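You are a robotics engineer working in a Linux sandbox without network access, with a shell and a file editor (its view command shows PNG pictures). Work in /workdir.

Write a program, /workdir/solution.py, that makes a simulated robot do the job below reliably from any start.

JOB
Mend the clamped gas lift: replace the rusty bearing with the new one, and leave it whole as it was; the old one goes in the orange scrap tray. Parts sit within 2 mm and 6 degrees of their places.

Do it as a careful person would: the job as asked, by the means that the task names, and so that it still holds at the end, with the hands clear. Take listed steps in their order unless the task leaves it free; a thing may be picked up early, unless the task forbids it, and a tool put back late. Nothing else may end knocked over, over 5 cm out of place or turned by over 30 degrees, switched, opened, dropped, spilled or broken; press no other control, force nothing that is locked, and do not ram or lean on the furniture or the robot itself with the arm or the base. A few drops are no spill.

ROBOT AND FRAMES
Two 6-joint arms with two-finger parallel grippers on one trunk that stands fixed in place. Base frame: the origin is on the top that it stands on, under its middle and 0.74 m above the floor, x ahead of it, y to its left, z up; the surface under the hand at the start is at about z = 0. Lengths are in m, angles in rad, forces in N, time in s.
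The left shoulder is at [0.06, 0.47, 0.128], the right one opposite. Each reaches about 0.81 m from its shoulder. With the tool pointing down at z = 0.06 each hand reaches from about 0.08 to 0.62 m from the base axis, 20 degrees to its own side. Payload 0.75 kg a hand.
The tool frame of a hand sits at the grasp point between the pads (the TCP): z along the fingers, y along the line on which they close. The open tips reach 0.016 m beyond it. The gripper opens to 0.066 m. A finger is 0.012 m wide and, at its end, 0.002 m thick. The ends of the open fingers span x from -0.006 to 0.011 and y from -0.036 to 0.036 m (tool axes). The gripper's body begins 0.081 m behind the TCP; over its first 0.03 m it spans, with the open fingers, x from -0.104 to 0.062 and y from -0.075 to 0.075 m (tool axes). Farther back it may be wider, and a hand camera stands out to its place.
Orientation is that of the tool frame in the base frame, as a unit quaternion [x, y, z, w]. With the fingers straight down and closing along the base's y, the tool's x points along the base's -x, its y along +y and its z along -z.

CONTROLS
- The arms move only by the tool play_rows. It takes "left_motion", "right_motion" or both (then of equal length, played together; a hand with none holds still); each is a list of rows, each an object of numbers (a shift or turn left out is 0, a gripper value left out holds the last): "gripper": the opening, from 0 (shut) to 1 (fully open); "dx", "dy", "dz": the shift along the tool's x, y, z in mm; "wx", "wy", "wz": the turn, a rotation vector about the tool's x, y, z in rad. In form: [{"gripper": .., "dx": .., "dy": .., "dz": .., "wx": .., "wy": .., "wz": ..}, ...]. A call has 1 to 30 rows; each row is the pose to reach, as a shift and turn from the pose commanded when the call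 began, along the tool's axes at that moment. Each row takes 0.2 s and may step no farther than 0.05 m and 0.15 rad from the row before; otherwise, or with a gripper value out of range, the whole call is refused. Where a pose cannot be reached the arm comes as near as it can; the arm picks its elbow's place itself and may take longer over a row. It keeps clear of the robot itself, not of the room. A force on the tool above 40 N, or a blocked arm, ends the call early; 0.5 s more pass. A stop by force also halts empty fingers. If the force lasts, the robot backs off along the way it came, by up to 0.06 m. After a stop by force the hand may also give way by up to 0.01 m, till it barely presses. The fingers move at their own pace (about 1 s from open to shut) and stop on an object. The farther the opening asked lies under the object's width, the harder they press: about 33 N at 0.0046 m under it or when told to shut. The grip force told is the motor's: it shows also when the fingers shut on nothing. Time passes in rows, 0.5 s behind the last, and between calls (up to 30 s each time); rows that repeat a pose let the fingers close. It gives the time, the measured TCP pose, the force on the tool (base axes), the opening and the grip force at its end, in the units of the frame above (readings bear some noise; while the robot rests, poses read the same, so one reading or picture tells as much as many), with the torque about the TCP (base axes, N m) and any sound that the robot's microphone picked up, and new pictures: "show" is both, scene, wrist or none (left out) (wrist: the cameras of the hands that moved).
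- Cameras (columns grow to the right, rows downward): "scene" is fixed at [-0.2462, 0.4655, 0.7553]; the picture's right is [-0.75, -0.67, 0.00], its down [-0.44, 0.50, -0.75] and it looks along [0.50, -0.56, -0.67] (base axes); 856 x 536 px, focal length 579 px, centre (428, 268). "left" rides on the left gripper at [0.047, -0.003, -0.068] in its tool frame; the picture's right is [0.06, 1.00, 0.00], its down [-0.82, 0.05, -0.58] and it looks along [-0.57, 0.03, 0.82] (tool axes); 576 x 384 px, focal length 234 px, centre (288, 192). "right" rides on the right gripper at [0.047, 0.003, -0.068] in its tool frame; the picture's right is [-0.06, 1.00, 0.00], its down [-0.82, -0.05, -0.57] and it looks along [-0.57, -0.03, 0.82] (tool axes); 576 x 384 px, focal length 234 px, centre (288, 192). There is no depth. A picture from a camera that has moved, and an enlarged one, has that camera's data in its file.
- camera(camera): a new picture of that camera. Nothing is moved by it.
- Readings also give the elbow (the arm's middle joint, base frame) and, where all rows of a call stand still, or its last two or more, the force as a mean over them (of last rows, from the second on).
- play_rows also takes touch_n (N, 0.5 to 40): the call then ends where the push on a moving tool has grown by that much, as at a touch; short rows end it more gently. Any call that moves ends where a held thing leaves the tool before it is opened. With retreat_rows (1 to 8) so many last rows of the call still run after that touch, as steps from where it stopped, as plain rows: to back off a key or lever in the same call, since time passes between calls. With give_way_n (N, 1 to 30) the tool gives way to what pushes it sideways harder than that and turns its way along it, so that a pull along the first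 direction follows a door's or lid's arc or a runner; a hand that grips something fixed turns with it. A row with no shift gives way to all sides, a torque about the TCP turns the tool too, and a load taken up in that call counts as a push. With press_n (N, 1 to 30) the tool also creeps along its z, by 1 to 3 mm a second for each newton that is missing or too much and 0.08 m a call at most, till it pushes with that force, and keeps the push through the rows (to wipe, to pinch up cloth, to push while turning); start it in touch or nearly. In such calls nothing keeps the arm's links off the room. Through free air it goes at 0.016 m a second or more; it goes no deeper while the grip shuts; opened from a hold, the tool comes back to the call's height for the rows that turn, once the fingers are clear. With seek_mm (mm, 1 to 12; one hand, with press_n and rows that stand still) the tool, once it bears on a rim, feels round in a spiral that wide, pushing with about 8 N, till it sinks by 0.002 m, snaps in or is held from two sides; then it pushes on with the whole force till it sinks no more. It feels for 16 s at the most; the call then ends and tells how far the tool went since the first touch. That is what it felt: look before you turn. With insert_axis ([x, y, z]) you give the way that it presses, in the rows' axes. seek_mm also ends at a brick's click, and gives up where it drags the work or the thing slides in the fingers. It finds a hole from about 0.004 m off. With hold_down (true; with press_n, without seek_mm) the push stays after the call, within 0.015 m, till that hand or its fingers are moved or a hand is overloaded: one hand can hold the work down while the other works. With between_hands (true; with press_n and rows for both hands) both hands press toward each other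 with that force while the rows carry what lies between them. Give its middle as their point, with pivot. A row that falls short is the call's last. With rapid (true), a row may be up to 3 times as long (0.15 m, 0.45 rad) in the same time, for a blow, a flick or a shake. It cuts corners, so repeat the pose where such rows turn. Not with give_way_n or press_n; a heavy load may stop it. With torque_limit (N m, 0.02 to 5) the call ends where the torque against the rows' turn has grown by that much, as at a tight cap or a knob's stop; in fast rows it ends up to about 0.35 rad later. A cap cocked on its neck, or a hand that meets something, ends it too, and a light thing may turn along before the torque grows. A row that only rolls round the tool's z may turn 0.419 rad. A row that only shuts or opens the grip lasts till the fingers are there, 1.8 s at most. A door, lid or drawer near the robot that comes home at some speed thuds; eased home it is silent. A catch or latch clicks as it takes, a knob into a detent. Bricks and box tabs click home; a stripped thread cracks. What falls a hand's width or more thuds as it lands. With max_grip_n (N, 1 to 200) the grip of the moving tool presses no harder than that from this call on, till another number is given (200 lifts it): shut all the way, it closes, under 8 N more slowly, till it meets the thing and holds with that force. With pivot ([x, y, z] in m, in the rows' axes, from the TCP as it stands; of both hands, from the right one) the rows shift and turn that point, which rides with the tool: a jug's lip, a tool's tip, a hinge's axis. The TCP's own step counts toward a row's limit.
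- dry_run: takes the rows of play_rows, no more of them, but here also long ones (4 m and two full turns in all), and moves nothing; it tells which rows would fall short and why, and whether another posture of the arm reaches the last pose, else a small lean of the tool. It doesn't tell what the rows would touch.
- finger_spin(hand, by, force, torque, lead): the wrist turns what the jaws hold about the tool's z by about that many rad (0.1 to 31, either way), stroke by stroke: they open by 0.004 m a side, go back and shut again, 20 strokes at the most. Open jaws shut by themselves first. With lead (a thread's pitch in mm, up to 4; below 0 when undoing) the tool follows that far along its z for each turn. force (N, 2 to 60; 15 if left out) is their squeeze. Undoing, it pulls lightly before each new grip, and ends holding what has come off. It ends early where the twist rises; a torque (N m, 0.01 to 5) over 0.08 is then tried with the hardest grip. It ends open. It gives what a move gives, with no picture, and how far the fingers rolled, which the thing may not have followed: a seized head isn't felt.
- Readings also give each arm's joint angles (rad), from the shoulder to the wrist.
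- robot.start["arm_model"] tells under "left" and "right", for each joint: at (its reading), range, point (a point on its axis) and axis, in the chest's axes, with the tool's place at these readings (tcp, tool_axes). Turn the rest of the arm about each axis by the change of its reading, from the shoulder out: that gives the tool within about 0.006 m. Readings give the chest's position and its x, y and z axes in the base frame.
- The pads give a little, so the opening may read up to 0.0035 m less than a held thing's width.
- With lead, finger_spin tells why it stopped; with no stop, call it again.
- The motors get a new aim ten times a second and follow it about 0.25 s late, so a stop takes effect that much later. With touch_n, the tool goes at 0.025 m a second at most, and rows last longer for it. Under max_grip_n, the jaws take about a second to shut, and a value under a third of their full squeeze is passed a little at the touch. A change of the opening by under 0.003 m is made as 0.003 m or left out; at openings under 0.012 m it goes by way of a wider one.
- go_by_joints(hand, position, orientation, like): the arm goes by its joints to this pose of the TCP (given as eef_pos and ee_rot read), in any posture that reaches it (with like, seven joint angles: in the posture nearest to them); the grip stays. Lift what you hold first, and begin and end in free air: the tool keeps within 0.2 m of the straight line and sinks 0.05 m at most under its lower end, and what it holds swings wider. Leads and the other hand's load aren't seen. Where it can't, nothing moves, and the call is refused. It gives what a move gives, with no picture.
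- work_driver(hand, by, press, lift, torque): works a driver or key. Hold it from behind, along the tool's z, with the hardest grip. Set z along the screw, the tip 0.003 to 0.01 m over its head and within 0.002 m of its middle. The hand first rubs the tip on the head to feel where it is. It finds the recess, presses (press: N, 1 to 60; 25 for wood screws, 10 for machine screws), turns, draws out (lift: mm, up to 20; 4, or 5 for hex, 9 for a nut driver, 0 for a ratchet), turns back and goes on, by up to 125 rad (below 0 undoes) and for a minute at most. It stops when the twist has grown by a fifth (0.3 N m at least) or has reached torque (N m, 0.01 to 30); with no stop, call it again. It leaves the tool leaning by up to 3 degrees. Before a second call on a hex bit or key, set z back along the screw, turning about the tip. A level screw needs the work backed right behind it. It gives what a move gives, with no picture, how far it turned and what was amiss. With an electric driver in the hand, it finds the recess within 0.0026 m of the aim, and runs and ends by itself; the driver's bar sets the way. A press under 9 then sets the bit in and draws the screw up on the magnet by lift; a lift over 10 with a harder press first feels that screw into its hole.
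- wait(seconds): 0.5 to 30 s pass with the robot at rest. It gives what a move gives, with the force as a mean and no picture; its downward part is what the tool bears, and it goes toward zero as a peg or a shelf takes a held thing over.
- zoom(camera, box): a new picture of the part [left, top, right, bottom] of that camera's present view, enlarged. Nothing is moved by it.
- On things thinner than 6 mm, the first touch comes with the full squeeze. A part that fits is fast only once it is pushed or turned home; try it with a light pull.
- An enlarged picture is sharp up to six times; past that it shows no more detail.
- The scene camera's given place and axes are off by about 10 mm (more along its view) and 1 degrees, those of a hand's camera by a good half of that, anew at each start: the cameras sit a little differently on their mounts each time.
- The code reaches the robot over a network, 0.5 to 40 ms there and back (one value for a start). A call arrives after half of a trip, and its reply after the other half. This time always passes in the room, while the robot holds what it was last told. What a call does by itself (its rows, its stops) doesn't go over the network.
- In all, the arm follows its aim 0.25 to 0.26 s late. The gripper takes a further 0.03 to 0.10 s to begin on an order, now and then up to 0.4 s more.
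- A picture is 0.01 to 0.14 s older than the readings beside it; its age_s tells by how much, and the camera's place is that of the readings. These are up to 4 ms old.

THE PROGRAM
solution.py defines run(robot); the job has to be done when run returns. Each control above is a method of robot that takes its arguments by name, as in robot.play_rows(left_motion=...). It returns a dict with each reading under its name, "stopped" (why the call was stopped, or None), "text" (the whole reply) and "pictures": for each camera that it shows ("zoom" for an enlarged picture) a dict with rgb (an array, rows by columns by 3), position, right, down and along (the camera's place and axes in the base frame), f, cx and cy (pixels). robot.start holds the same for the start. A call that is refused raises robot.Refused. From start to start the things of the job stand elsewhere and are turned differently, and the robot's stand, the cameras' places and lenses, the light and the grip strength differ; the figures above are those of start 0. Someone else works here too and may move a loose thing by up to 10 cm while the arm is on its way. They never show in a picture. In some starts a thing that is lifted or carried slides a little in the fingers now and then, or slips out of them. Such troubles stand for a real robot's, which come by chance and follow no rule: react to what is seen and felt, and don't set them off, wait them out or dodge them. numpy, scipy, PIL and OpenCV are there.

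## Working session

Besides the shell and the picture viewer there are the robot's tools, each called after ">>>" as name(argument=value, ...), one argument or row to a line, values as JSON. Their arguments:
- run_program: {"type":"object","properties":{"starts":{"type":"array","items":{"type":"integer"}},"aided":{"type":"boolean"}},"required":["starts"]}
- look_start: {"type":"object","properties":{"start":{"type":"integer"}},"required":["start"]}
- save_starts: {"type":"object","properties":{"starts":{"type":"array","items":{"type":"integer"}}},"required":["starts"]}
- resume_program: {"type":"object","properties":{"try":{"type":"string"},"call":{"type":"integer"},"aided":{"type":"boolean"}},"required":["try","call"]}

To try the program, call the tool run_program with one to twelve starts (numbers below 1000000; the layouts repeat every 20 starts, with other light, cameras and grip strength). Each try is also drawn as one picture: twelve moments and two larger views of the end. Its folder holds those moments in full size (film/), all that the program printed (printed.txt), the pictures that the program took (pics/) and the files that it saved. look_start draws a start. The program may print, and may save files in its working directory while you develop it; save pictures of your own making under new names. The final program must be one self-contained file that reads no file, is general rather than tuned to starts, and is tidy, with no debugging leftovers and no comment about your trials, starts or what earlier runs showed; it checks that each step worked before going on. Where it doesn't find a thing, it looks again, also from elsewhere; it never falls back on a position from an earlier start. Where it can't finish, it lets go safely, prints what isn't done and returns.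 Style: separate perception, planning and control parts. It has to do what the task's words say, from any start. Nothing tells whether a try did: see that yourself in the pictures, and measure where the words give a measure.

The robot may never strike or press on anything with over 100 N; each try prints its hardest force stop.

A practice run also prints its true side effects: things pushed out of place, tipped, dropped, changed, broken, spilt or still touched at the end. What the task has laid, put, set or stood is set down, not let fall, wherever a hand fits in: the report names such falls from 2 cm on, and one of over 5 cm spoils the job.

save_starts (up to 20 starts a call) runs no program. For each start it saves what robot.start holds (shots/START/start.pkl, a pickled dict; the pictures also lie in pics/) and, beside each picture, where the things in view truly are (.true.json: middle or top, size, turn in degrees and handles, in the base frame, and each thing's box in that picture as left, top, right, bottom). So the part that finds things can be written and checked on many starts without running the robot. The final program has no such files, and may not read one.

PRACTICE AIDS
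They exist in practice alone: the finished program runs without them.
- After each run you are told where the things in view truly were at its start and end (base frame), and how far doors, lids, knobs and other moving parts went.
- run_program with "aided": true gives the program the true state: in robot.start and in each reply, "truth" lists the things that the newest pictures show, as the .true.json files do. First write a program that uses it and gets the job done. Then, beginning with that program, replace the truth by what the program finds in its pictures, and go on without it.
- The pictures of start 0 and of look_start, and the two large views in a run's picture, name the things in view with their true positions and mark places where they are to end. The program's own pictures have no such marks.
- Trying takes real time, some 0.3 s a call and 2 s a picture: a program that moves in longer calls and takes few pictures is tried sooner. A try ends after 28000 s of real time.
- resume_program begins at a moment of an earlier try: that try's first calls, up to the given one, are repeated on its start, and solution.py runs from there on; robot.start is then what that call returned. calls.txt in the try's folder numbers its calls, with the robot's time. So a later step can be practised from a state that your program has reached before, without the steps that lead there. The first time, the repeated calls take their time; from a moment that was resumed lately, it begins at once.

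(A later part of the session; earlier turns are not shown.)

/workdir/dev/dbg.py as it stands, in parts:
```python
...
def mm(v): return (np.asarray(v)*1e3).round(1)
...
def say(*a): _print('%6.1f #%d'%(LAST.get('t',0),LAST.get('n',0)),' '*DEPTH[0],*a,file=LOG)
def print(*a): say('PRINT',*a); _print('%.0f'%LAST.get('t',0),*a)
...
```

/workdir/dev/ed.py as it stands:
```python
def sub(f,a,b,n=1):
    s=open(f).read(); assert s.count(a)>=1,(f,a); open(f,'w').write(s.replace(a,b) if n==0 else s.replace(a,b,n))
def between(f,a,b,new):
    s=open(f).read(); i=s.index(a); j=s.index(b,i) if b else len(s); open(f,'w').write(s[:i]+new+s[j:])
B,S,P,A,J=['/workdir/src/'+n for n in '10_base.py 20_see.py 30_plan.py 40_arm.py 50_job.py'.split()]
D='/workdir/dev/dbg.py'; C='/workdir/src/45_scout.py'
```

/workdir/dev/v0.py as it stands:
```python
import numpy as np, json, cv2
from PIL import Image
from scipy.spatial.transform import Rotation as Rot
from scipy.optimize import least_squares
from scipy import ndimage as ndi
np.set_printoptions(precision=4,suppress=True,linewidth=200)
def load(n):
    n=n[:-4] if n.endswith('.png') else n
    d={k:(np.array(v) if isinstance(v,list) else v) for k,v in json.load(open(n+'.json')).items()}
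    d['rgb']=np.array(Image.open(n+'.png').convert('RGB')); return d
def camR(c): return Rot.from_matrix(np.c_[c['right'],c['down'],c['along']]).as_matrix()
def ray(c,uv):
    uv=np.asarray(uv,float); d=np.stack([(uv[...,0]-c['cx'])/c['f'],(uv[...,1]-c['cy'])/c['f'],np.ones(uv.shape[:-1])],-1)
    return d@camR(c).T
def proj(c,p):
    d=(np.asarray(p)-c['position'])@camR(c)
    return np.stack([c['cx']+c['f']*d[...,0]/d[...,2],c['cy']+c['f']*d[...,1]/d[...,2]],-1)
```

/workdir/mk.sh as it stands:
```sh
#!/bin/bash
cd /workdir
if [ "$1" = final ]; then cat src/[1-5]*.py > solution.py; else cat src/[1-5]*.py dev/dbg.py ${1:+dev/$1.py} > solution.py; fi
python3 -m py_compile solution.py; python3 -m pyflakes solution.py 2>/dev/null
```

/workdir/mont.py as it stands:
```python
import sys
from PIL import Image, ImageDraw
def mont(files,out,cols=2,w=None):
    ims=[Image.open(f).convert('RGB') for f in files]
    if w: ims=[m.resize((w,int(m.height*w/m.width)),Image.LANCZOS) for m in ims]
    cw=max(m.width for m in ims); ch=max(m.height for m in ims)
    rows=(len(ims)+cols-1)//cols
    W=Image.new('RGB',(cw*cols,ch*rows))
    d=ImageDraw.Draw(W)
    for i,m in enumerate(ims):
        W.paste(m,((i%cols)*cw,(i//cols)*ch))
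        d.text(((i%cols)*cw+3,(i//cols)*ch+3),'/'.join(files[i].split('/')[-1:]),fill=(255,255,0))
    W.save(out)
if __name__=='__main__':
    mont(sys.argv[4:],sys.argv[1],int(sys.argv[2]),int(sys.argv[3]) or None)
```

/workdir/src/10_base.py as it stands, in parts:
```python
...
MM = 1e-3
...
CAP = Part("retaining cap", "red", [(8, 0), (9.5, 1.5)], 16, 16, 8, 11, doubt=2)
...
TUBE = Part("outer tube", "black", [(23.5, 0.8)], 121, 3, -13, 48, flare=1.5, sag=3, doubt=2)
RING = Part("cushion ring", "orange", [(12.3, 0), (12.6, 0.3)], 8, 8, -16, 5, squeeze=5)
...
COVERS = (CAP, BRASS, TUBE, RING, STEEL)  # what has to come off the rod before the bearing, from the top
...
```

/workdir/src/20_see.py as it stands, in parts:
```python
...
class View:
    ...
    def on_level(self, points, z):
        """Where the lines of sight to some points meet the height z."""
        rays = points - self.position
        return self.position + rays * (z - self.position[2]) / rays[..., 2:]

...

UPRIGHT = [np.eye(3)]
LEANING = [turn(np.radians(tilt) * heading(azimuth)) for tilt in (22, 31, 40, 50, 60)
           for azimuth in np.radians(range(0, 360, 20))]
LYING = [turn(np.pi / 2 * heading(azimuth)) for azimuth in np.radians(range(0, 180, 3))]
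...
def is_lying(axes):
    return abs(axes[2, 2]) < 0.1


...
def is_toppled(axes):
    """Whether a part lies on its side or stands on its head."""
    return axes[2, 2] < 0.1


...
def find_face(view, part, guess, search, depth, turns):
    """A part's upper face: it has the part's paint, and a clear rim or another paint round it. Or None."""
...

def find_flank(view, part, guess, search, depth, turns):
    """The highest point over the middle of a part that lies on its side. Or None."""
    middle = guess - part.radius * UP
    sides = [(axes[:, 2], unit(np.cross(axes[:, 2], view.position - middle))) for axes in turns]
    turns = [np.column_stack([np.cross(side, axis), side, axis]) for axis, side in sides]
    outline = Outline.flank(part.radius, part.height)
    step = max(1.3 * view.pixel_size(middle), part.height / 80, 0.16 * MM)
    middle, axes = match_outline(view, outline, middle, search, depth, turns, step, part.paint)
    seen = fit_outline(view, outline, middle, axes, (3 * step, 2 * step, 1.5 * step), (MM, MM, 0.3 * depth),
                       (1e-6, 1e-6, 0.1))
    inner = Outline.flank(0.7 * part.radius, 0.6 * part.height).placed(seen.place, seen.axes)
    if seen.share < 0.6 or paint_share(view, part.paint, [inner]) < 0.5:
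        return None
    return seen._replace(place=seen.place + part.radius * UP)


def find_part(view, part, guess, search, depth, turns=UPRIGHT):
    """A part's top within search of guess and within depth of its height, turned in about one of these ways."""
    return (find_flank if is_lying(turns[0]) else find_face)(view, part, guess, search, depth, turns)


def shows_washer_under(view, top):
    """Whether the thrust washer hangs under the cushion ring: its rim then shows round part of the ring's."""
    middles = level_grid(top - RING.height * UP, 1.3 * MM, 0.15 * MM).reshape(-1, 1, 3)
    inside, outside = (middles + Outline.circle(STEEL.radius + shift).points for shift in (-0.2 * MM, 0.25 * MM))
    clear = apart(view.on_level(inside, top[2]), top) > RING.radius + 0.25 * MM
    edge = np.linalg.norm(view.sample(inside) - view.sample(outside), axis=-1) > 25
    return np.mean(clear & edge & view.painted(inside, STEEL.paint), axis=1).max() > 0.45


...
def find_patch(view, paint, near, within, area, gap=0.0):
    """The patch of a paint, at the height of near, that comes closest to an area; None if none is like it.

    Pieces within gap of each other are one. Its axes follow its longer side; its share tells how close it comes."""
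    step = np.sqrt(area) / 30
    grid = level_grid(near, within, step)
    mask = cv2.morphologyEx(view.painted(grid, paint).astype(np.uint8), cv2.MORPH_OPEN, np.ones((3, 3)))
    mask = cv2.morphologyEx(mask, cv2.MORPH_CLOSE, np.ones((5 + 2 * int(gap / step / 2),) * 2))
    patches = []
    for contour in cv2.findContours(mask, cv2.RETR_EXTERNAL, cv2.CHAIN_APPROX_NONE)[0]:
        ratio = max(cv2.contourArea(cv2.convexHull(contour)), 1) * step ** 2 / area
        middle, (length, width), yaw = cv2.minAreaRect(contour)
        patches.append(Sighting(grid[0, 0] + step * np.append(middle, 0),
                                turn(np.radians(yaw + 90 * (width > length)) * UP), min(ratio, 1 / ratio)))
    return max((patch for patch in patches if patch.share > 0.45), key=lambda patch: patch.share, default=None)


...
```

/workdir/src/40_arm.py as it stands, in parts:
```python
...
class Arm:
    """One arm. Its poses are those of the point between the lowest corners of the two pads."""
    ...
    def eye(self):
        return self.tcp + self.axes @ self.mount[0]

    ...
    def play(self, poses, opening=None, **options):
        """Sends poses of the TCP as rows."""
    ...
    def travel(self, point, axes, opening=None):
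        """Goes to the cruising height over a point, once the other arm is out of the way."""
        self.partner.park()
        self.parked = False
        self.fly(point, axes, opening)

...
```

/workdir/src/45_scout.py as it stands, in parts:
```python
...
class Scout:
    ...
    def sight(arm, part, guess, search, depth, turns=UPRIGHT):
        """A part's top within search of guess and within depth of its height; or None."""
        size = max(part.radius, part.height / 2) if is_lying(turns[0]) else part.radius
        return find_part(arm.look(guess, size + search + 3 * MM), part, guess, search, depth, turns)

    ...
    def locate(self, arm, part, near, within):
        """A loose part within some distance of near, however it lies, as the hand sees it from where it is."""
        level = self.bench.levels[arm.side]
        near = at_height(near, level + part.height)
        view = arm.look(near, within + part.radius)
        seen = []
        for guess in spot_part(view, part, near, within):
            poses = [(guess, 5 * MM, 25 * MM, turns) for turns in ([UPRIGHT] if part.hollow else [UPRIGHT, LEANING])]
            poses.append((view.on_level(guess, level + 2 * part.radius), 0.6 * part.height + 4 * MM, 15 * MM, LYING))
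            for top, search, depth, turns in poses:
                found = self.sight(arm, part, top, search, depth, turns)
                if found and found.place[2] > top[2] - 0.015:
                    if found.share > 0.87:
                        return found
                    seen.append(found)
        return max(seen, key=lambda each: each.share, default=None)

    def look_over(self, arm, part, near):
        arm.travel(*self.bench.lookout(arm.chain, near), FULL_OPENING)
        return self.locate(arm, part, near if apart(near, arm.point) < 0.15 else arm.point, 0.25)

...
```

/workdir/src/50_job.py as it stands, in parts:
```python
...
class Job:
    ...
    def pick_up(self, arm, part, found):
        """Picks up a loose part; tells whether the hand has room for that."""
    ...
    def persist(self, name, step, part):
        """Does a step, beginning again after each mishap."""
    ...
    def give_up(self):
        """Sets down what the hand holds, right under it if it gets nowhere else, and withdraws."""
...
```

```bash
cd /workdir && cat src/50_job.py dev/dbg.py dev/e13.py dev/e12.py
```

```text
# ---------------------------------------------------------------------------------------------------------
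# The job
# ---------------------------------------------------------------------------------------------------------

ATTEMPTS = 8


class Job:
    def __init__(self, robot):
        self.robot = robot
        self.left, self.right = Arm(robot, "left"), Arm(robot, "right")
        self.left.partner, self.right.partner = self.right, self.left
        self.bench = Bench()
        self.scout = Scout(robot, self.bench)
        self.shunned = []  # the axes with which a hand has failed to pick up the present part
        self.missed = set()  # the parts for which a whole search has been in vain

    @property
    def busy(self):
        return self.right if self.left.parked else self.left

    # Taking hold

    @staticmethod
    def grasp(arm, part, top, axes, hold, flush):
        """Takes hold of a part, hold under its top; flush says that the pads feel their way to what it lies on."""
        goal = top - hold * UP - MM * ahead(axes)
        if arm.sink(goal - (0.012 if flush else -2 * MM) * UP, axes, max(3.5 * MM, hold / 4)):
            arm.settle(goal, axes, step=5 * MM)
        elif arm.point[2] > goal[2] + 7 * MM:
            raise Mishap("something is in the way")
        else:
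            goal[2] = arm.point[2]
            arm.settle(goal + 2.5 * MM * UP, axes, height=1.5 * MM)
            arm.move(goal - 2.5 * MM * UP, axes, 2 * MM)
        arm.grip(part)
        if not -(9 * MM if part is TUBE else 6 * MM) < arm.opening - 2 * part.radius < 2 * MM:
            arm.release(part.opening)
            raise Mishap("the fingers missed it")
        return goal

    def take_off(self, arm, part):
        """Draws a part off the rod."""
        bench = self.bench
        tip = bench.tips[arm.side]
        axes = arm.chain.rod_stance(tip)
        arm.travel(tip, axes)
        top = self.scout.hover_on_rod(arm, part)
        if part is CAP and RUSTY in bench.stack and list(bench.loose) == [NEW]:
            tip = bench.tips[arm.side] = top - CAP.seat * UP
            bench.stack[CAP] = CAP.seat
        top[2] = (top[2] + 2 * (tip[2] + bench.stack[part])) / 3
        goal = self.grasp(arm, part, top, axes, part.hold, part is BRASS and bench.seated(part))
        if part is RING:
            self.part_from_washer(arm, goal, axes)
        del bench.stack[part]
        arm.move(at_height(goal, tip[2] + part.hang + 0.012), axes, 8 * MM if part is TUBE else 4 * MM)
        self.scout.check_grip(arm)

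    def part_from_washer(self, arm, seat, axes):
        """Lifts the ring to the rod's end, and puts it back if the washer under it has come along."""
        arm.move(seat + 0.02 * UP, axes, 4 * MM)
        top = arm.point + arm.axes @ self.scout.check_grip(arm)
        if shows_washer_under(arm.look(top, 0.02), top):
            arm.sink(seat, axes, 7 * MM)
            arm.release(RING.opening)
            raise Mishap("the washer clings to it")

    def pick_up(self, arm, part, found):
        """Picks up a loose part; tells whether the hand has room for that."""
        lying = is_lying(found.axes)
        hold = 1.4 * part.radius if lying else part.hold
        turns = LYING if lying else LEANING if is_leaning(found.axes) else UPRIGHT
        axes = arm.best_stance(found.place - hold * UP, part.opening, self.bench.obstacles(arm.side, part),
                               self.shunned, found.axes[:, 2])
        if axes is None:
            return False
        arm.travel(found.place, axes)
        arm.move(found.place + 0.06 * UP, axes)
        seen = self.scout.sight(arm, part, found.place, 0.03, 0.02, turns)
        if seen is None:
            raise Mishap("it isn't where it should be")
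        seen = self.scout.hover(arm, part, seen.place, axes, 8 * MM, turns)
        self.shunned.append(axes)
        goal = self.grasp(arm, part, seen.place, axes, hold, part.hang == 0 and not lying)
        del self.bench.loose[part]
        if is_toppled(found.axes):
            arm.hang = np.hypot(part.radius, part.height / 2) + 0.015
        arm.move(goal + 0.025 * UP, axes, 5 * MM)
        self.shunned.clear()
        return True

    def fetch(self, arm, part):
        """Takes a part from wherever it is, squarely and the right way up.

        One that is out of reach is handed over by way of the table, one that leans is first laid flat, and one
        that has toppled is set down on its far side until it stands."""
        if part in self.bench.stack:
            return self.take_off(arm, part)
        for _ in range(ATTEMPTS):
            found = self.scout.search(arm, part)
            if found is None:
                return self.miss(part)
            if not (self.pick_up(arm, part, found) or self.pick_up(arm.partner, part, found)):
                raise Mishap("no hand reaches it")
            if is_toppled(found.axes):
                self.lay_aside(self.busy, pitch=TUBE_PITCH if part is TUBE else BACK_PITCH)
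            elif arm.partner.load:
                self.lay_aside(arm.partner, arm)
            elif is_leaning(found.axes):
                self.lay_aside(arm)
            else:
                return None
        raise Mishap("it doesn't come to stand")

    def miss(self, part):
        """Gives a part up that has twice not been found."""
        if part in self.missed:
            raise Failure(f"the {part.name} can't be found")
        self.missed.add(part)
        del self.bench.loose[part]
        raise Mishap("it isn't on the table")

    # Letting go

    def set_down(self, arm, spot, axes, leave):
        """Lowers the held part until the surface near spot bears it, lets go, and rises into the axes leave.

        Gives the part as it is then seen standing there, or None."""
        part = arm.load
        arm.settle(spot + (arm.hang + 0.015) * UP, axes, 3 * MM, 2 * MM, 0.025)
        if arm.sink(spot - 0.025 * UP, axes, 3.5 * MM):
            raise Mishap("nothing bears it there")
        top = self.bench.loose[part] = arm.point + (part.height - part.hang) * UP
        arm.release(part.opening)
        arm.move(top + 0.03 * UP, leave, 0.01)
        seen = self.scout.sight(arm, part, top, 10 * MM, 10 * MM)
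        if seen:
            self.bench.loose[part] = seen.place
        return seen

    def lay_aside(self, arm, *others, pitch=PITCH):
        """Sets the held part down on the table with some pitch of the hand, within reach of other arms too."""
        part = arm.load
        for spot in islice(self.bench.berths(part, [each.chain for each in (arm,) + others], pitch), 40):
            axes = arm.chain.stance(spot)
            if arm.can_reach(spot + part.hang * UP, axes):
                arm.travel(spot, axes)
                if pitch != PITCH:
                    arm.move(spot + (arm.hang + 0.04) * UP, axes)
                return self.set_down(arm, spot, arm.chain.stance(spot, pitch), axes)
        raise Failure(f"there is no free spot for the {part.name}")

    @staticmethod
    def press_home(arm, seat, axes):
        """Presses the cap on until it snaps, by aiming the soft arm well under its seat."""
        for depth in (0.028, 0.05):
            arm.sink(seat - depth * UP, axes, 5 * MM, depth, PRESS_FORCE)
            arm.move(seat, axes, 5 * MM)
            if "snap" in arm.heard:
                return
        raise Mishap("it doesn't snap on")

    def thread(self, arm):
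        """Lowers the held part over the rod, down to its seat."""
        part, tip = arm.load, self.bench.tips[arm.side]
        axes = arm.chain.rod_stance(tip)
        arm.travel(tip, axes)
        arm.heard = ""
        held = axes @ self.scout.check_grip(arm)
        arm.settle(tip + (part.height + 8 * MM) * UP - held, axes, 1.5 * MM, 3 * MM)
        if part is TUBE and not arm.sink(tip + (part.mouth + 8 * MM) * UP - held, axes, 15 * MM, 8 * MM):
            raise Mishap("it doesn't go over the cylinder")
        for shift in np.array([(0, 0, 0), (0, 0, 0), (0, 1, 0), (0, -1, 0), (1, 0, 0), (-1, 0, 0)]) * MM:
            aim = tip + shift - axes @ self.scout.check_grip(arm)
            arm.settle(aim + (part.mouth + 3 * MM) * UP, axes, 0.5 * MM, 1.8 * MM, 3 * MM)
            arm.sink(aim + (part.mouth - 8 * MM - part.sag) * UP, axes, 3.7 * MM, 5.5 * MM)
            if arm.point[2] < aim[2] + part.mouth - 2.5 * MM:
                break
        else:
            raise Mishap("it doesn't go on the rod")
        if part is CAP:
            self.press_home(arm, aim + part.seat * UP, axes)
        else:
            arm.sink(aim + (part.seat - 3 * MM) * UP, axes, 7 * MM, 7 * MM)
        self.bench.stack[part] = part.seat
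        arm.release(part.opening)

    # The steps

    def survey(self, _):
        self.scout.survey(self.left, self.right)

    def remove(self, part):
        self.fetch(self.right, part)
        if not self.lay_aside(self.right):
            del self.bench.loose[part]
            raise Mishap("it isn't where it was set down")

    def scrap(self, part):
        arm = self.left
        self.fetch(arm, part)
        floor, axes = self.scout.approach_tray(arm)
        self.set_down(arm, floor, axes, axes)
        tray, seen = self.scout.look_into_tray(arm, axes), self.scout.locate(arm, part, floor, 0.04)
        if not (tray and seen and apart(tray.place, seen.place) < min(TRAY_SIZE) / 2):
            raise Mishap("it isn't in the tray")

    def mount(self, part):
        if not self.bench.seated(part):
            self.fetch(self.right, part)
            self.thread(self.right)
            self.scout.hover_on_rod(self.right, part)
        if not self.bench.seated(part):
            raise Mishap("it doesn't sit in its place")

    def withdraw(self, _):
        self.busy.park()

    def recover(self, part):
        """After a mishap, gets the hand free and empty, and notes what has become of the part."""
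        arm, bench = self.busy, self.bench
        arm.bias = np.zeros(3)
        if arm.load:
            self.lay_aside(arm)
        elif part and part not in bench.loose:
            bench.loose[part] = at_height(arm.point, bench.levels[arm.side] + part.height)
            arm.release(part.opening)
            self.scout.look_on_rod(arm, part)

    def persist(self, name, step, part):
        """Does a step, beginning again after each mishap."""
        for attempt in range(ATTEMPTS):
            try:
                if attempt:
                    self.recover(part)
                return step(part)
            except (Mishap, self.robot.Refused) as mishap:
                print(f"Trying to {name}: {mishap}")
        raise Failure(f"{ATTEMPTS} attempts have failed")

    def give_up(self):
        """Sets down what the hand holds, right under it if it gets nowhere else, and withdraws."""
        arm = self.busy
        with suppress(Failure, Mishap, self.robot.Refused):
            if arm.load:
                self.lay_aside(arm)
        with suppress(Mishap, self.robot.Refused):
            if arm.load:
                arm.sink(at_height(arm.point, -0.02), arm.axes, 5 * MM)
                arm.release(FULL_OPENING)
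            arm.park()

    def run(self):
        steps = ([("find the things", self.survey, None)]
                 + [(f"take off the {part.name}", self.remove, part) for part in COVERS]
                 + [(f"put the {RUSTY.name} into the tray", self.scrap, RUSTY)]
                 + [(f"put on the {part.name}", self.mount, part) for part in (NEW,) + COVERS[::-1]]
                 + [("withdraw the hands", self.withdraw, None)])
        for done, step in enumerate(steps):
            try:
                self.persist(*step)
            except Failure as failure:
                self.give_up()
                print(f"Stopped: {failure}. Not done: {', '.join(name for name, _, _ in steps[done:])}.")
                return
        print("The lift is mended, and the rusty bearing lies in the tray.")


def run(robot):
    Job(robot).run()


# ===== debugging hooks =====
import json, time, traceback
from PIL import Image
np.set_printoptions(precision=3,suppress=True,linewidth=200)
N=[0]; LAST={}; DEPTH=[0]; STEP=['']
def mm(v): return (np.asarray(v)*1e3).round(1)
LOG=open('log.txt','w',buffering=1)
_print=print
def say(*a): _print('%6.1f #%d'%(LAST.get('t',0),LAST.get('n',0)),' '*DEPTH[0],*a,file=LOG)
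def print(*a): say('PRINT',*a); _print('%.0f'%LAST.get('t',0),*a)
def keep(name,view,point=np.zeros(3)):
    N[0]+=1; n=f'{N[0]:03d}_{name}'
    Image.fromarray(view.rgb.astype('u1')).save(n+'.png',compress_level=1)
    json.dump(dict(position=view.position.tolist(),right=view.axes[:,0].tolist(),down=view.axes[:,1].tolist(),along=view.axes[:,2].tolist(),f=view.focal,cx=view.middle[0],cy=view.middle[1],point=point.tolist(),gains=view.gains.tolist()),open(n+'.json','w'))
def show(x):
    if isinstance(x,Sighting): return f'<{mm(x.place)} tilt {np.degrees(np.arccos(min(1,x.axes[2,2]))):.1f} sh {x.share:.2f}>'
    if isinstance(x,Part): return x.name
    if isinstance(x,Arm): return x.side
    if isinstance(x,np.ndarray): return str(mm(x)) if x.shape==(3,) else ('az%.0f'%np.degrees(np.arctan2(*ahead(x)[1::-1])) if x.shape==(3,3) else (str(mm(x).tolist()) if x.ndim==2 and x.shape[1]==3 and len(x)<6 else ''))
    if isinstance(x,(bool,np.bool_)) or x is None: return str(x)
    if isinstance(x,float): return '%.3f'%x
    return ''
def trace(owner,name,enter=False,args=True):
    fn=owner[name] if isinstance(owner,dict) else getattr(owner,name)
    def w(*a,**k):
        s=' '.join(filter(None,map(show,a))) if args else ''
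        if enter:
            say(name.upper(),s); DEPTH[0]+=1; old=STEP[0]; STEP[0]=name+''.join('_'+x.name.split()[0] for x in a if isinstance(x,Part))
        try: r=fn(*a,**k)
        finally:
            if enter: DEPTH[0]-=1; STEP[0]=old
        if not enter or r is not None: say(name,'' if enter else s,'->',show(r))
        return r
    if isinstance(owner,dict): owner[name]=w
    else: setattr(owner,name,w)
for n in 'shows_washer_under find_part find_rectangle find_patch find_lift spot_part find_fingers'.split(): trace(globals(),n,args=n=='find_part')
for n in 'take_off pick_up fetch set_down lay_aside thread remove scrap mount recover give_up'.split(): trace(Job,n,True)
for n in 'measure_board measure_lift approach_tray look_on_rod look_over search locate hover'.split(): trace(Scout,n,True)
trace(Arm,'best_stance'); trace(Bench,'seated'); trace(Scout,'check_grip')
_look=Arm.look
def look(s,*a):
    v=_look(s,*a); keep(STEP[0],v,s.point); say(f'pic {N[0]} at',mm(s.point)); return v
Arm.look=look
_settle=Arm.settle
def settle(s,p,*a,**k):
    TRAIL[:]=[mm(p-s.point).tolist()]
    try: _settle(s,p,*a,**k)
    finally: say('settle',len(TRAIL)-1,str(TRAIL).replace(',','').replace("'",''),'bias',mm(s.bias))
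TRAIL=[]
_move=Arm.move
def move(s,p,*a,**k):
    _move(s,p,*a,**k); TRAIL.append(mm(p-s.point).tolist()+['F%.0f'%s.push])
Arm.move=move
Arm.settle=settle
_sink=Arm.sink
def sink(s,p,*a,**k):
    TRAIL[:]=[]; r=_sink(s,p,*a,**k); say('sink',r,str(TRAIL).replace(',','').replace("'",''),'off',mm(s.point-p),'at',mm(s.point),'F',LAST.get(s.side+'_ft_force')); return r
Arm.sink=sink
_grip=Arm.grip
def grip(s,*a,**k):
    _grip(s,*a,**k); say('grip',mm(s.opening),LAST[s.side+'_grip_force'],'at',mm(s.point))
Arm.grip=grip
_level=Arm.level
def level(s,*a):
    b=np.degrees(turn_of(s.lean.skew(s.angles))); r=_level(s,*a); say('level',b,'->',np.degrees(turn_of(s.lean.skew(s.angles)))); return r
Arm.level=level
class Spy:
    def __init__(s,r): s.r=r; s.start=r.start; s.Refused=r.Refused; s.seen={}
    def __getattr__(s,name):
        def call(**k):
            r=getattr(s.r,name)(**k); n=LAST.get('n',0)+1
            LAST.update({a:b for a,b in r.items() if a not in('pictures','truth')}); LAST['n']=n
            odd={a:b for a,b in r.items() if (a=='stopped' and b) or 'sound' in a or 'reach' in a or 'heard' in a}
            if odd and name!='dry_run': say('!!',name,odd)
            for t in r.get('truth',None) or []:
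                if 'centre' in t:
                    key=(t['name'],); sig=(*t['centre'],t['tilt']); old=s.seen.setdefault(key,[])
                    if sig not in old[-2:]: old.append(sig); say('      T',t['name'],t['centre'],'tilt',t['tilt'])
            return r
        return call
_run=run
def run(robot):
    try: _run(Spy(robot))
    except Exception: say(traceback.format_exc()); print('EXC',STEP[0],traceback.format_exc()[-250:])
    print('END cpu',round(time.process_time()))


def _run(robot):
    job=Job(robot); job.survey(None); arm=job.right
    for part in COVERS: job.persist('x',job.remove,part)
    out=[]
    for k in range(5):
        for part in (STEEL,BRASS,CAP):
            try:
                job.fetch(arm,part); w=arm.opening; a=job.scout.check_grip(arm); p0=arm.point; ax=arm.axes; t0=LAST['t']
                for r in range(4):
                    arm.move(p0+[0,0,.06],ax); arm.move(p0+[0.02,-.03,.0],ax)
                b=job.scout.check_grip(arm)
                out.append('%s%.0f:%.1f'%(part.name[0],w*1e3,np.linalg.norm(a-b)*1e3))
                job.lay_aside(arm)
            except Mishap as m:
                out.append('%s:%s@%.0f'%(part.name[0],str(m)[-22:],LAST['t']))
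                try: job.recover(part)
                except Mishap: pass
    print(' '.join(out))


def _run(robot):
    job=Job(robot); job.survey(); arm=job.right
    rng=np.random.default_rng(int(abs(robot.start['left_eef_pos'][0])*1e4)+int(job.tips[arm][0]*1e5))
    names={CAP:'retaining cap',BRASS:'brass washer',TUBE:'outer tube',RING:'cushion ring',STEEL:'thrust washer',RUSTY:'rusty bearing'}
    for part in COVERS+(RUSTY,):
        job.take_off(arm,part)
        spot=next(job.berths(part,(arm,)))
        height=CRUISE+max(part.hang-0.02,0)
        path=arm.chain.route(arm.chain.polar(arm.point,arm.axes),arm.chain.polar(at_height(spot,height),arm.chain.stance(spot)))
        k=int(rng.uniform(.25,1)*len(path))
        arm.follow(path[:k+1]); at=arm.point
        arm.load=None; arm.play([arm.commanded]*12,part.opening+.01)
        arm.travel(at,arm.axes,FULL_OPENING)
        r=robot.camera(camera='right'); r2=robot.camera(camera='scene')
        T=[t for t in r['truth']+r2['truth'] if t['name']==names[part] and 'centre' in t and not(part is STEEL and abs(t['centre'][2]-.171)<.003)]
        if not T: print(part.name[:5],'at',mm(at),'LOST'); continue
        c=np.array(T[0]['centre']); print(part.name[:5],'moved',mm(c-at)[:2].round(),'to',mm(c),'tilt',T[0]['tilt'])
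        STEP[0]='drop_'+part.name.split()[0]+'_%d'%T[0]['tilt']
        d,az=arm.chain.polar(c,arm.axes)[:2]
        try:
            arm.travel(*arm.chain.pose(np.clip(d,.28,.5),az,CRUISE,LEAST_SWING))
            arm.look(); arm.look(c,.08 if part is TUBE else .02)
        except Mishap as m: print(m)
```

```bash
cd /workdir && ls runs | tail -8; cat dev/lg.sh; grep -n "find_part thrust" runs/027_start38/log.txt | cut -c1-170 | sed -n 1,60p
```

```text
026_start49
026_start54
027_start10
027_start23
027_start33
027_start37
027_start38
027_start54
#!/bin/bash
# lg.sh run t0 t1
awk -v a=$2 -v b=$3 '$1+0>=a && $1+0<=b' /workdir/runs/$1/log.txt | grep -v "T leaflet\|T orange\|T rubber" | sed 's/  */ /g' | cut -c1-${4:-210}
207: 258.5 #169      find_part thrust washer [298.6  -0.5 178.2] 0.008 0.006 -> <[298.4  -1.  178. ] tilt 0.0 sh 1.00>
216: 276.5 #182     find_part thrust washer [297.5  -2.6 218.7] 0.009 0.005 -> <[297.   -2.1 218.4] tilt 0.0 sh 0.84>
232: 299.8 #195     find_part thrust washer [ 474.4 -519.7    1.3] 0.010 0.010 -> <[ 474.8 -520.7    1.6] tilt 0.0 sh 1.00>
242: 302.7 #198      find_part thrust washer [ 476.2 -524.9   -0.4] 0.005 0.025 -> <[ 476.9 -525.    17.9] tilt 0.0 sh 0.84>
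244: 302.7 #199      find_part thrust washer [ 476.2 -524.9   -0.4] 0.005 0.025 -> <[ 477.2 -524.6   23.5] tilt 19.7 sh 0.99>
251: 309.8 #203    find_part thrust washer [ 477.2 -524.6   23.5] 0.030 0.020 -> <[ 475.1 -525.1   12.4] tilt 21.7 sh 0.99>
255: 319.4 #205     find_part thrust washer [ 475.1 -525.1   12.4] 0.008 0.008 -> <[ 473.7 -524.7    6.2] tilt 20.3 sh 0.93>
278: 372.6 #234     find_part thrust washer [ 475.2 -520.4    1.3] 0.010 0.010 -> <[ 478.  -520.8    1.5] tilt 0.0 sh 1.00>
287: 375.5 #237      find_part thrust washer [ 479.4 -524.9   -0.4] 0.005 0.025 -> <[ 480.3 -525.2   18.4] tilt 0.0 sh 0.85>
289: 375.5 #238      find_part thrust washer [ 479.4 -524.9   -0.4] 0.005 0.025 -> <[ 480.5 -524.9   24.3] tilt 19.4 sh 1.00>
296: 382.4 #242    find_part thrust washer [ 480.5 -524.9   24.3] 0.030 0.020 -> <[ 477.7 -526.2   12.2] tilt 18.7 sh 0.98>
300: 392.2 #244     find_part thrust washer [ 477.7 -526.2   12.2] 0.008 0.008 -> <[ 477.  -525.     5.7] tilt 19.6 sh 0.92>
322: 446.0 #274     find_part thrust washer [ 473.6 -520.5    1.6] 0.010 0.010 -> <[ 476.3 -521.     1.7] tilt 0.0 sh 1.00>
331: 448.9 #277      find_part thrust washer [ 477.6 -525.2   -0.4] 0.005 0.025 -> <[ 478.  -524.8    5.4] tilt 0.0 sh 0.97>
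338: 453.3 #281    find_part thrust washer [ 478.  -524.8    5.4] 0.030 0.020 -> <[ 476.2 -521.7    2.7] tilt 0.0 sh 0.97>
342: 454.8 #283     find_part thrust washer [ 476.2 -521.7    2.7] 0.008 0.008 -> <[ 476.  -521.1    1.1] tilt 0.0 sh 1.00>
351: 481.5 #303  find_part thrust washer [ 478.3 -521.7   28.4] 0.009 0.005 -> <[ 478.7 -521.    26.2] tilt 0.0 sh 0.80>
362: 494.1 #312  find_part thrust washer [ 497.9 -551.1   30.6] 0.009 0.005 -> <[ 498.6 -550.8   28.2] tilt 0.0 sh 0.84>
378: 515.2 #326    find_part thrust washer [ 473.9 -520.7    1.6] 0.010 0.010 -> <[ 474.9 -521.3    1.6] tilt 0.0 sh 1.00>
500: 638.6 #418      find_part thrust washer [ 476.3 -525.4   -0.4] 0.005 0.025 -> <[ 477.2 -525.3   17.9] tilt 0.0 sh 0.84>
502: 638.6 #419      find_part thrust washer [ 476.3 -525.4   -0.4] 0.005 0.025 -> <[ 477.3 -525.    24.2] tilt 19.8 sh 1.00>
509: 645.6 #423    find_part thrust washer [ 477.3 -525.    24.2] 0.030 0.020 -> <[ 474.9 -525.4   12.3] tilt 21.1 sh 0.97>
513: 655.5 #425     find_part thrust washer [ 474.9 -525.4   12.3] 0.008 0.008 -> <[ 473.8 -525.3    6.1] tilt 19.8 sh 0.96>
535: 707.7 #454     find_part thrust washer [ 483.7 -521.7    1.5] 0.010 0.010 -> <[ 486.1 -521.7    1.7] tilt 0.0 sh 1.00>
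544: 710.6 #457      find_part thrust washer [ 487.5 -525.8   -0.4] 0.005 0.025 -> <[ 488.2 -525.9   18.1] tilt 0.0 sh 0.88>
551: 714.8 #461    find_part thrust washer [ 488.2 -525.9   18.1] 0.030 0.020 -> <[ 486.1 -523.     3.3] tilt 0.0 sh 0.94>
555: 716.5 #463     find_part thrust washer [ 486.1 -523.     3.3] 0.008 0.008 -> <[ 485.6 -522.3    1.2] tilt 0.0 sh 1.00>
565: 736.1 #477  find_part thrust washer [ 483.9 -523.9   27.2] 0.009 0.005 -> <[ 484.9 -523.3   24.6] tilt 0.0 sh 0.79>
576: 748.6 #486  find_part thrust washer [ 503.  -554.    29.5] 0.009 0.005 -> <[ 504.2 -553.3   27.3] tilt 0.0 sh 0.79>
592: 769.9 #500    find_part thrust washer [ 483.8 -521.     1.5] 0.010 0.010 -> <[ 485.3 -521.2    1.7] tilt 0.0 sh 1.00>
715: 900.1 #597      find_part thrust washer [ 488.1 -525.3   -0.4] 0.005 0.025 -> <[ 487.5 -525.4   19. ] tilt 0.0 sh 0.85>
717: 900.1 #598      find_part thrust washer [ 488.1 -525.3   -0.4] 0.005 0.025 -> <[ 487.9 -524.9   24.3] tilt 19.4 sh 1.00>
724: 906.8 #602    find_part thrust washer [ 487.9 -524.9   24.3] 0.030 0.020 -> <[ 485.5 -526.    12.2] tilt 21.1 sh 0.99>
728: 915.7 #604     find_part thrust washer [ 485.5 -526.    12.2] 0.008 0.008 -> <[ 484.6 -524.1    5.5] tilt 19.4 sh 0.94>
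750: 974.4 #639     find_part thrust washer [ 501.9 -500.2    1.8] 0.010 0.010 -> <[ 502.6 -500.6    1.6] tilt 0.0 sh 1.00>
759: 977.3 #642      find_part thrust washer [ 503.9 -504.7   -0.4] 0.005 0.025 -> <[ 504.8 -504.6   17.7] tilt 0.0 sh 0.85>
761: 977.3 #643      find_part thrust washer [ 503.9 -504.7   -0.4] 0.005 0.025 -> <[ 505.  -504.2   23.7] tilt 19.8 sh 0.99>
768: 984.1 #647    find_part thrust washer [ 505.  -504.2   23.7] 0.030 0.020 -> <[ 503.  -505.4   12.3] tilt 21.4 sh 0.97>
772: 993.0 #649     find_part thrust washer [ 503.  -505.4   12.3] 0.008 0.008 -> <[ 501.8 -504.7    5.9] tilt 19.5 sh 0.94>
795:1045.2 #678     find_part thrust washer [ 504.1 -499.9    1.7] 0.010 0.010 -> <[ 507.3 -500.     1.6] tilt 0.0 sh 1.00>
804:1048.1 #681      find_part thrust washer [ 508.7 -504.1   -0.4] 0.005 0.025 -> <[ 509.7 -503.9   17.6] tilt 0.0 sh 0.84>
806:1048.1 #682      find_part thrust washer [ 508.7 -504.1   -0.4] 0.005 0.025 -> <[ 510.  -503.6   24.1] tilt 19.5 sh 1.00>
813:1054.8 #686    find_part thrust washer [ 510.  -503.6   24.1] 0.030 0.020 -> <[ 508.2 -504.1   12.7] tilt 21.7 sh 0.96>
817:1063.8 #688     find_part thrust washer [ 508.2 -504.1   12.7] 0.008 0.008 -> <[ 506.9 -503.8    6.8] tilt 19.9 sh 0.95>
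839:1121.8 #722     find_part thrust washer [ 502.7 -501.     1.5] 0.010 0.010 -> <[ 505.9 -500.6    1.6] tilt 0.0 sh 1.00>
848:1124.7 #725      find_part thrust washer [ 507.3 -504.8   -0.4] 0.005 0.025 -> <[ 508.2 -504.8   17.5] tilt 0.0 sh 0.85>
850:1124.7 #726      find_part thrust washer [ 507.3 -504.8   -0.4] 0.005 0.025 -> <[ 508.5 -504.2   23.7] tilt 19.1 sh 0.98>
857:1131.6 #730    find_part thrust washer [ 508.5 -504.2   23.7] 0.030 0.020 -> <[ 506.5 -504.9   12.4] tilt 22.0 sh 0.97>
861:1141.4 #732     find_part thrust washer [ 506.5 -504.9   12.4] 0.008 0.008 -> <[ 505.7 -504.4    7.2] tilt 20.0 sh 0.96>
882:1196.0 #762     find_part thrust washer [ 502.8 -501.2    1.6] 0.010 0.010 -> <[ 503.6 -501.8    1.8] tilt 0.0 sh 1.00>
891:1199.0 #765      find_part thrust washer [ 506.3 -504.5   -0.4] 0.005 0.025 -> <[ 506.3 -505.3   17. ] tilt 0.0 sh 0.89>
898:1203.3 #769    find_part thrust washer [ 506.3 -505.3   17. ] 0.030 0.020 -> <[ 503.8 -502.6    3. ] tilt 0.0 sh 0.98>
902:1205.1 #771     find_part thrust washer [ 503.8 -502.6    3. ] 0.008 0.008 -> <[ 503.5 -501.6    0.8] tilt 0.0 sh 1.00>
911:1233.3 #791  find_part thrust washer [ 503.4 -502.6   27.9] 0.009 0.005 -> <[ 504.  -502.4   25. ] tilt 0.0 sh 0.78>
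922:1245.7 #800  find_part thrust washer [ 524.7 -533.5   30.4] 0.009 0.005 -> <[ 525.3 -533.2   28. ] tilt 0.0 sh 0.80>
937:1264.6 #813    find_part thrust washer [ 502.5 -500.9    2.3] 0.010 0.010 -> <[ 503.3 -501.4    1.4] tilt 0.0 sh 1.00>
1058:1392.9 #909      find_part thrust washer [ 504.7 -505.6   -0.4] 0.005 0.025 -> <[ 505.7 -505.1   18.3] tilt 0.0 sh 0.92>
1065:1397.1 #913    find_part thrust washer [ 505.7 -505.1   18.3] 0.030 0.020 -> <[ 503.5 -502.5    3.3] tilt 0.0 sh 0.98>
1069:1400.0 #916     find_part thrust washer [ 503.5 -502.5    3.3] 0.008 0.008 -> <[ 503.  -501.3    1.1] tilt 0.0 sh 1.00>
1078:1422.2 #932  find_part thrust washer [ 505.1 -500.8   29.1] 0.009 0.005 -> <[ 504.7 -500.6   26.3] tilt 0.0 sh 0.80>
```

```bash
cd /workdir && sed -n 238,256p runs/027_start38/log.txt | cut -c1-150; ls runs/027_start38 | grep -i "locate_thrust\|hover_thrust\|pick_up_thrust" | grep png | head -12
```

```text
 302.7 #196     LOCATE right thrust washer [ 474.8 -520.7    1.6] 0.250
 302.7 #197      pic 42 at [ 473.  -518.2  244.3]
 302.7 #197      spot_part  -> 
 302.7 #198      pic 43 at [ 473.  -518.2  244.4]
 302.7 #198      find_part thrust washer [ 476.2 -524.9   -0.4] 0.005 0.025 -> <[ 476.9 -525.    17.9] tilt 0.0 sh 0.84>
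 302.7 #199      pic 44 at [ 473.  -518.2  244.4]
 302.7 #199      find_part thrust washer [ 476.2 -524.9   -0.4] 0.005 0.025 -> <[ 477.2 -524.6   23.5] tilt 19.7 sh 0.99>
 302.7 #199     locate  -> <[ 477.2 -524.6   23.5] tilt 19.7 sh 0.99>
 302.7 #199    look_over  -> <[ 477.2 -524.6   23.5] tilt 19.7 sh 0.99>
 302.7 #199   search  -> <[ 477.2 -524.6   23.5] tilt 19.7 sh 0.99>
 302.7 #199   PICK_UP right thrust washer <[ 477.2 -524.6   23.5] tilt 19.7 sh 0.99>
 302.7 #200    best_stance right [ 477.2 -524.6   19. ] 0.038 [197.4 273.8 941.3] -> az53
 309.8 #203    pic 45 at [ 477.2 -525.6   83.8]
 309.8 #203    find_part thrust washer [ 477.2 -524.6   23.5] 0.030 0.020 -> <[ 475.1 -525.1   12.4] tilt 21.7 sh 0.99>
 309.8 #203    HOVER right thrust washer [ 475.1 -525.1   12.4] az53 0.008
 319.4 #204     settle 1 [[-2.1 0.5 -56.4] [0.3 0.6 0.3 F0]] bias [-0.5  0.6 -0.5]
 319.4 #205     pic 46 at [ 474.1 -526.    26.9]
 319.4 #205     find_part thrust washer [ 475.1 -525.1   12.4] 0.008 0.008 -> <[ 473.7 -524.7    6.2] tilt 20.3 sh 0.93>
 319.4 #205    hover  -> <[ 473.7 -524.7    6.2] tilt 20.3 sh 0.93>
039_hover_thrust.png
042_locate_thrust.png
043_locate_thrust.png
044_locate_thrust.png
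045_pick_up_thrust.png
046_hover_thrust.png
048_locate_thrust.png
049_locate_thrust.png
050_locate_thrust.png
051_pick_up_thrust.png
052_hover_thrust.png
054_locate_thrust.png
```

```bash
cd /workdir && python3 mont.py m.png 4 400 runs/027_start38/{039_hover_thrust,043_locate_thrust,045_pick_up_thrust,046_hover_thrust}.png; cat dev/off.py | head -30
```

```text
import glob,time,sys
for f in sorted(glob.glob('/workdir/src/[1-3]*.py')): exec(open(f).read())
from v0 import load
from PIL import Image
np.set_printoptions(precision=2,suppress=True,linewidth=200)
def V(pat):
    f=sorted(glob.glob('/workdir/runs/'+pat+'*.png'))[0]; d=load(f); v=View(d,np.float32(d['gains']) if 'gains' in d else None); v.point=d.get('point'); v.name=f; return v
def list_rings(v,guess,r0,r1,search=3e-3):
    out=[]; step=.12e-3; grid=level_grid(guess,r1+search+1e-3,step); field=edge_field(v,grid,step); near=apart(grid,guess)<search
    for r in np.arange(r0,r1,step):
        o=Outline.circle(r,160); s=edge_scores(field,o.points,o.normals,step)*near; out.append((r,grid[np.unravel_index(s.argmax(),s.shape)],s.max()))
    for k in range(1,len(out)-1):
        if out[k][2]>max(out[k-1][2],out[k+1][2],.45):
            r,seen,sc=out[k]; p,_,sh=fit_outline(v,Outline.circle(r),seen,np.eye(3),(.25e-3,.2e-3),(1e-3,1e-3,3e-3),1e-6); d=v.position[2]-p[2]
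            print('   r/d %.5f r@z %.2f'%(r/d,1e3*r/d*(v.position[2]-guess[2])),(v.position+(p-v.position)*(v.position[2]-guess[2])/d)*1e3,'%.2f %.2f'%(sc,sh))
```

View /workdir/m.png

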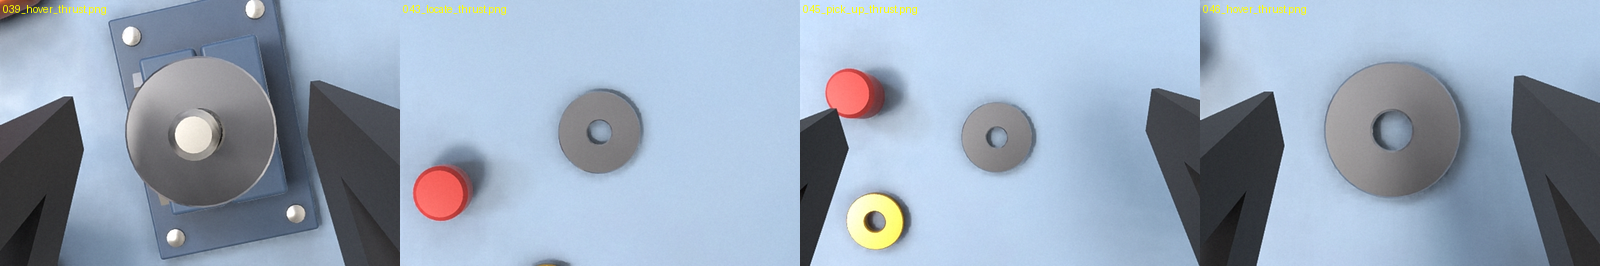

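```bash
cd /workdir && python3 - <<'E'
import json,glob,re
for s in range(20):
    for f in sorted(glob.glob(f'shots/{s}/pics/*scene*.true.json')+glob.glob(f'shots/{s}/*scene*.true.json'))[:1]:
        d=json.load(open(f)); d=d if isinstance(d,list) else d.get('things',d)
        print(s,[(t['name'][:14],t.get('tilt'),t.get('centre',[0,0,0])[2]) for t in d if 'new' in t['name'] or 'bearing' in t['name']])
E
grep -h "find_part .*bearing.*tilt [1-9]" runs/02[3-6]*/log.txt | cut -c1-140 | head -30
```

```text
0 [('new bearing', 0, 0.01)]
1 [('new bearing', 0, 0.01)]
2 [('new bearing', 0, 0.022)]
3 [('new bearing', 30, 0.015)]
4 [('new bearing', 0, 0.022)]
5 [('new bearing', 0, 0.01)]
6 [('new bearing', 0, 0.01)]
7 [('new bearing', 0, 0.01)]
8 [('new bearing', 0, 0.01)]
9 [('new bearing', 0, 0.01)]
10 [('new bearing', 0, 0.01)]
11 [('new bearing', 0, 0.01)]
12 [('new bearing', 0, 0.01)]
13 [('new bearing', 0, 0.01)]
14 [('new bearing', 0, 0.01)]
15 [('new bearing', 0, 0.022)]
16 [('new bearing', 0, 0.01)]
17 [('new bearing', 0, 0.01)]
18 [('new bearing', 0, 0.01)]
19 [('new bearing', 0, 0.01)]
 369.5 #229       find_part new bearing [ 232.9 -139.6    1.3] 0.005 0.025 -> <[ 232.4 -139.7    7.7] tilt 1.5 sh 1.00>
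 365.5 #231       find_part new bearing [ 277.1 -257.4    8.5] 0.005 0.025 -> <[ 278.2 -259.4   16.3] tilt 1.7 sh 1.00>
 709.6 #440       find_part new bearing [ 275.5 -185.9    2.9] 0.005 0.025 -> <[ 275.9 -185.6    9.4] tilt 2.7 sh 1.00>
 347.4 #226       find_part new bearing [ 283.4 -305.4    2.9] 0.005 0.025 -> <[ 283.6 -305.7    9.3] tilt 2.0 sh 1.00>
 364.7 #234       find_part new bearing [ 252.4 -268.5   -1.2] 0.005 0.025 -> <[ 253.8 -271.3   16.4] tilt 1.1 sh 1.00>
 377.3 #250    find_part rusty bearing [285.9 254.2   5.3] 0.005 0.025 -> <[285.5 254.1  11.1] tilt 1.3 sh 1.00>
 400.2 #254       find_part new bearing [ 280.4 -157.     4.2] 0.005 0.025 -> <[ 280.  -158.7   11.9] tilt 1.6 sh 1.00>
 388.9 #278    find_part rusty bearing [313.4 165.8   4.9] 0.005 0.025 -> <[313.1 166.3   9.2] tilt 1.4 sh 1.00>
 416.7 #282       find_part new bearing [ 282.2 -201.9    7.5] 0.005 0.025 -> <[ 282.2 -202.3   25.2] tilt 19.5 sh 0.86>
 429.6 #288     find_part new bearing [ 282.2 -202.3   25.2] 0.030 0.020 -> <[ 277.9 -190.8   20. ] tilt 28.7 sh 0.95>
 439.1 #290      find_part new bearing [ 277.9 -190.8   20. ] 0.008 0.008 -> <[ 276.3 -191.4   18.8] tilt 26.6 sh 0.85>
 483.4 #313       find_part new bearing [ 267.2 -193.9    7.5] 0.005 0.025 -> <[ 268.2 -193.9   15.6] tilt 3.4 sh 1.00>
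 365.3 #233       find_part new bearing [ 249.  -183.1    8. ] 0.005 0.025 -> <[ 249.8 -184.1   16. ] tilt 1.8 sh 1.00>
 549.3 #354       find_part new bearing [ 281.6 -202.2    4.1] 0.005 0.025 -> <[ 282.1 -202.4   10.4] tilt 1.1 sh 1.00>
 607.6 #384       find_part new bearing [ 234.5 -277.6    4.1] 0.005 0.025 -> <[ 231.1 -273.4   10.5] tilt 25.6 sh 0.68>
 615.1 #388       find_part new bearing [ 225.6 -291.2    4.1] 0.005 0.025 -> <[ 226.9 -291.1    9. ] tilt 17.1 sh 0.99>
 627.6 #394     find_part new bearing [ 226.9 -291.1    9. ] 0.030 0.020 -> <[ 222.7 -276.9   14.6] tilt 10.7 sh 0.89>
 638.0 #396      find_part new bearing [ 222.7 -276.9   14.6] 0.008 0.008 -> <[ 221.9 -275.4   13.2] tilt 10.9 sh 0.91>
 504.1 #329       find_part new bearing [ 268.9 -227.9    6.7] 0.005 0.025 -> <[ 269.3 -228.7   15.1] tilt 4.4 sh 1.00>
 458.7 #275       find_part new bearing [ 281.5 -207.1    4.1] 0.005 0.025 -> <[ 281.3 -207.    11.3] tilt 2.1 sh 1.00>
 370.2 #230       find_part new bearing [ 252.  -183.7    2.7] 0.005 0.025 -> <[ 252.4 -183.8    9.4] tilt 1.3 sh 1.00>
 368.5 #232       find_part new bearing [ 226.3 -312.1    7.7] 0.005 0.025 -> <[ 226.4 -311.7   15.8] tilt 2.4 sh 0.98>
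 365.1 #225       find_part new bearing [ 201.2 -288.4    5.7] 0.005 0.025 -> <[ 203.  -288.    13.5] tilt 1.4 sh 1.00>
```

```bash
cd /workdir && cp -r src old/src_v5 && python3 - <<'E'
import sys; sys.path.insert(0,'/workdir/dev')
from ed import *
between(S,'def find_part(','def shows_washer_under','''def clearest(sightings):
    return max(filter(None, sightings), key=lambda sighting: sighting.share, default=None)


def find_part(view, part, guess, search, depth, turns=UPRIGHT):
    """A part's top within search of guess and within depth of its height, turned in about one of these ways.

    Its shadow can make a flat part seem to lean, so it counts as flat wherever that fits clearly."""
    if turns is LYING:
        return find_flank(view, part, guess, search, depth)
    flat = find_face(view, part, guess, search, depth, UPRIGHT)
    if turns is UPRIGHT or part.hollow or (flat and flat.share > CLEAR_SHARE):
        return flat
    return clearest([flat, find_face(view, part, guess, search, depth, turns)])


''')
sub(S,'def find_flank(view, part, guess, search, depth, turns):','def find_flank(view, part, guess, search, depth):')
sub(S,'view.position - middle))) for axes in turns]','view.position - middle))) for axes in LYING]')
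sub(S,'UPRIGHT = [np.eye(3)]\n','CLEAR_SHARE = 0.87  # of an outline that lies on edges, where there is no doubt about it\nUPRIGHT = [np.eye(3)]\n')
sub(S,'return max((patch for patch in patches if patch.share > 0.45), key=lambda patch: patch.share, default=None)','return clearest(patch for patch in patches if patch.share > 0.45)')
sub(C,'if is_lying(turns[0]) else part.radius','if turns is LYING else part.radius')
between(C,'            poses = [(guess, 5 * MM','    def look_over','''            flank = view.on_level(guess, level + 2 * part.radius)
            for top, search, depth, turns in ((guess, 5 * MM, 25 * MM, LEANING),
                                              (flank, 0.6 * part.height + 4 * MM, 15 * MM, LYING)):
                found = self.sight(arm, part, top, search, depth, turns)
                if found and found.place[2] > top[2] - 0.015:
                    if found.share > CLEAR_SHARE:
                        return found
                    seen.append(found)
        return clearest(seen)

''')
sub(J,'''"""Picks up a loose part; tells whether the hand has room for that."""''','''"""Picks up a loose part, and gives how it lay; None if the hand has no room for that."""''')
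sub(J,'''        if axes is None:
            return False
        arm.travel(found.place, axes)''','''        if axes is None:
            return None
        arm.travel(found.place, axes)''')
sub(J,'''        self.shunned.clear()
        return True''','''        self.shunned.clear()
        return found if is_toppled(found.axes) else seen''')
sub(J,'''            if not (self.pick_up(arm, part, found) or self.pick_up(arm.partner, part, found)):
''','''            found = self.pick_up(arm, part, found) or self.pick_up(arm.partner, part, found)
            if found is None:
''')
E
cat dev/ed.py; grep -n "def find_part" -A14 src/20_see.py | head -30
```

```text
def sub(f,a,b,n=1):
    s=open(f).read(); assert s.count(a)>=1,(f,a); open(f,'w').write(s.replace(a,b) if n==0 else s.replace(a,b,n))
def between(f,a,b,new):
    s=open(f).read(); i=s.index(a); j=s.index(b,i) if b else len(s); open(f,'w').write(s[:i]+new+s[j:])
B,S,P,A,J=['/workdir/src/'+n for n in '10_base.py 20_see.py 30_plan.py 40_arm.py 50_job.py'.split()]
D='/workdir/dev/dbg.py'; C='/workdir/src/45_scout.py'
287:def find_part(view, part, guess, search, depth, turns=UPRIGHT):
288-    """A part's top within search of guess and within depth of its height, turned in about one of these ways.
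289-
290-    Its shadow can make a flat part seem to lean, so it counts as flat wherever that fits clearly."""
291-    if turns is LYING:
292-        return find_flank(view, part, guess, search, depth)
293-    flat = find_face(view, part, guess, search, depth, UPRIGHT)
294-    if turns is UPRIGHT or part.hollow or (flat and flat.share > CLEAR_SHARE):
295-        return flat
296-    return clearest([flat, find_face(view, part, guess, search, depth, turns)])
297-
298-
299-def shows_washer_under(view, top):
300-    """Whether the thrust washer hangs under the cushion ring: its rim then shows round part of the ring's."""
301-    middles = level_grid(top - RING.height * UP, 1.3 * MM, 0.15 * MM).reshape(-1, 1, 3)
```

```bash
cd /workdir && cat > dev/e14.py <<'E'


DROP={}
_follow=Arm.follow
def follow(s,path,*a,**k):
    if s.load in DROP and len(path)>8:
        n=int(DROP.pop(s.load)*len(path))+1
        _follow(s,path[:n],*a,**k); part=s.load; s.load=None
        s.play([s.commanded]*6,part.opening+.01); s.load=part; say('DROPPED',part.name,mm(s.point))
        s.play([s.commanded]*8,0)
    _follow(s,path,*a,**k)
Arm.follow=follow
def _run(robot):
    job=Job(robot); job.persist('survey',job.survey,None)
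    rng=np.random.default_rng(int(job.bench.tips['right'][0]*1e6))
    for part in (CAP,TUBE,RING): DROP[part]=rng.uniform(.3,.9)
    for part in COVERS[:4]:
        try: job.persist('take off '+part.name[:4],job.remove,part); print('ok',part.name)
        except Failure as f: job.give_up(); print('FAIL',part.name,f)
E
./mk.sh e14
```

```text
(no output)
```

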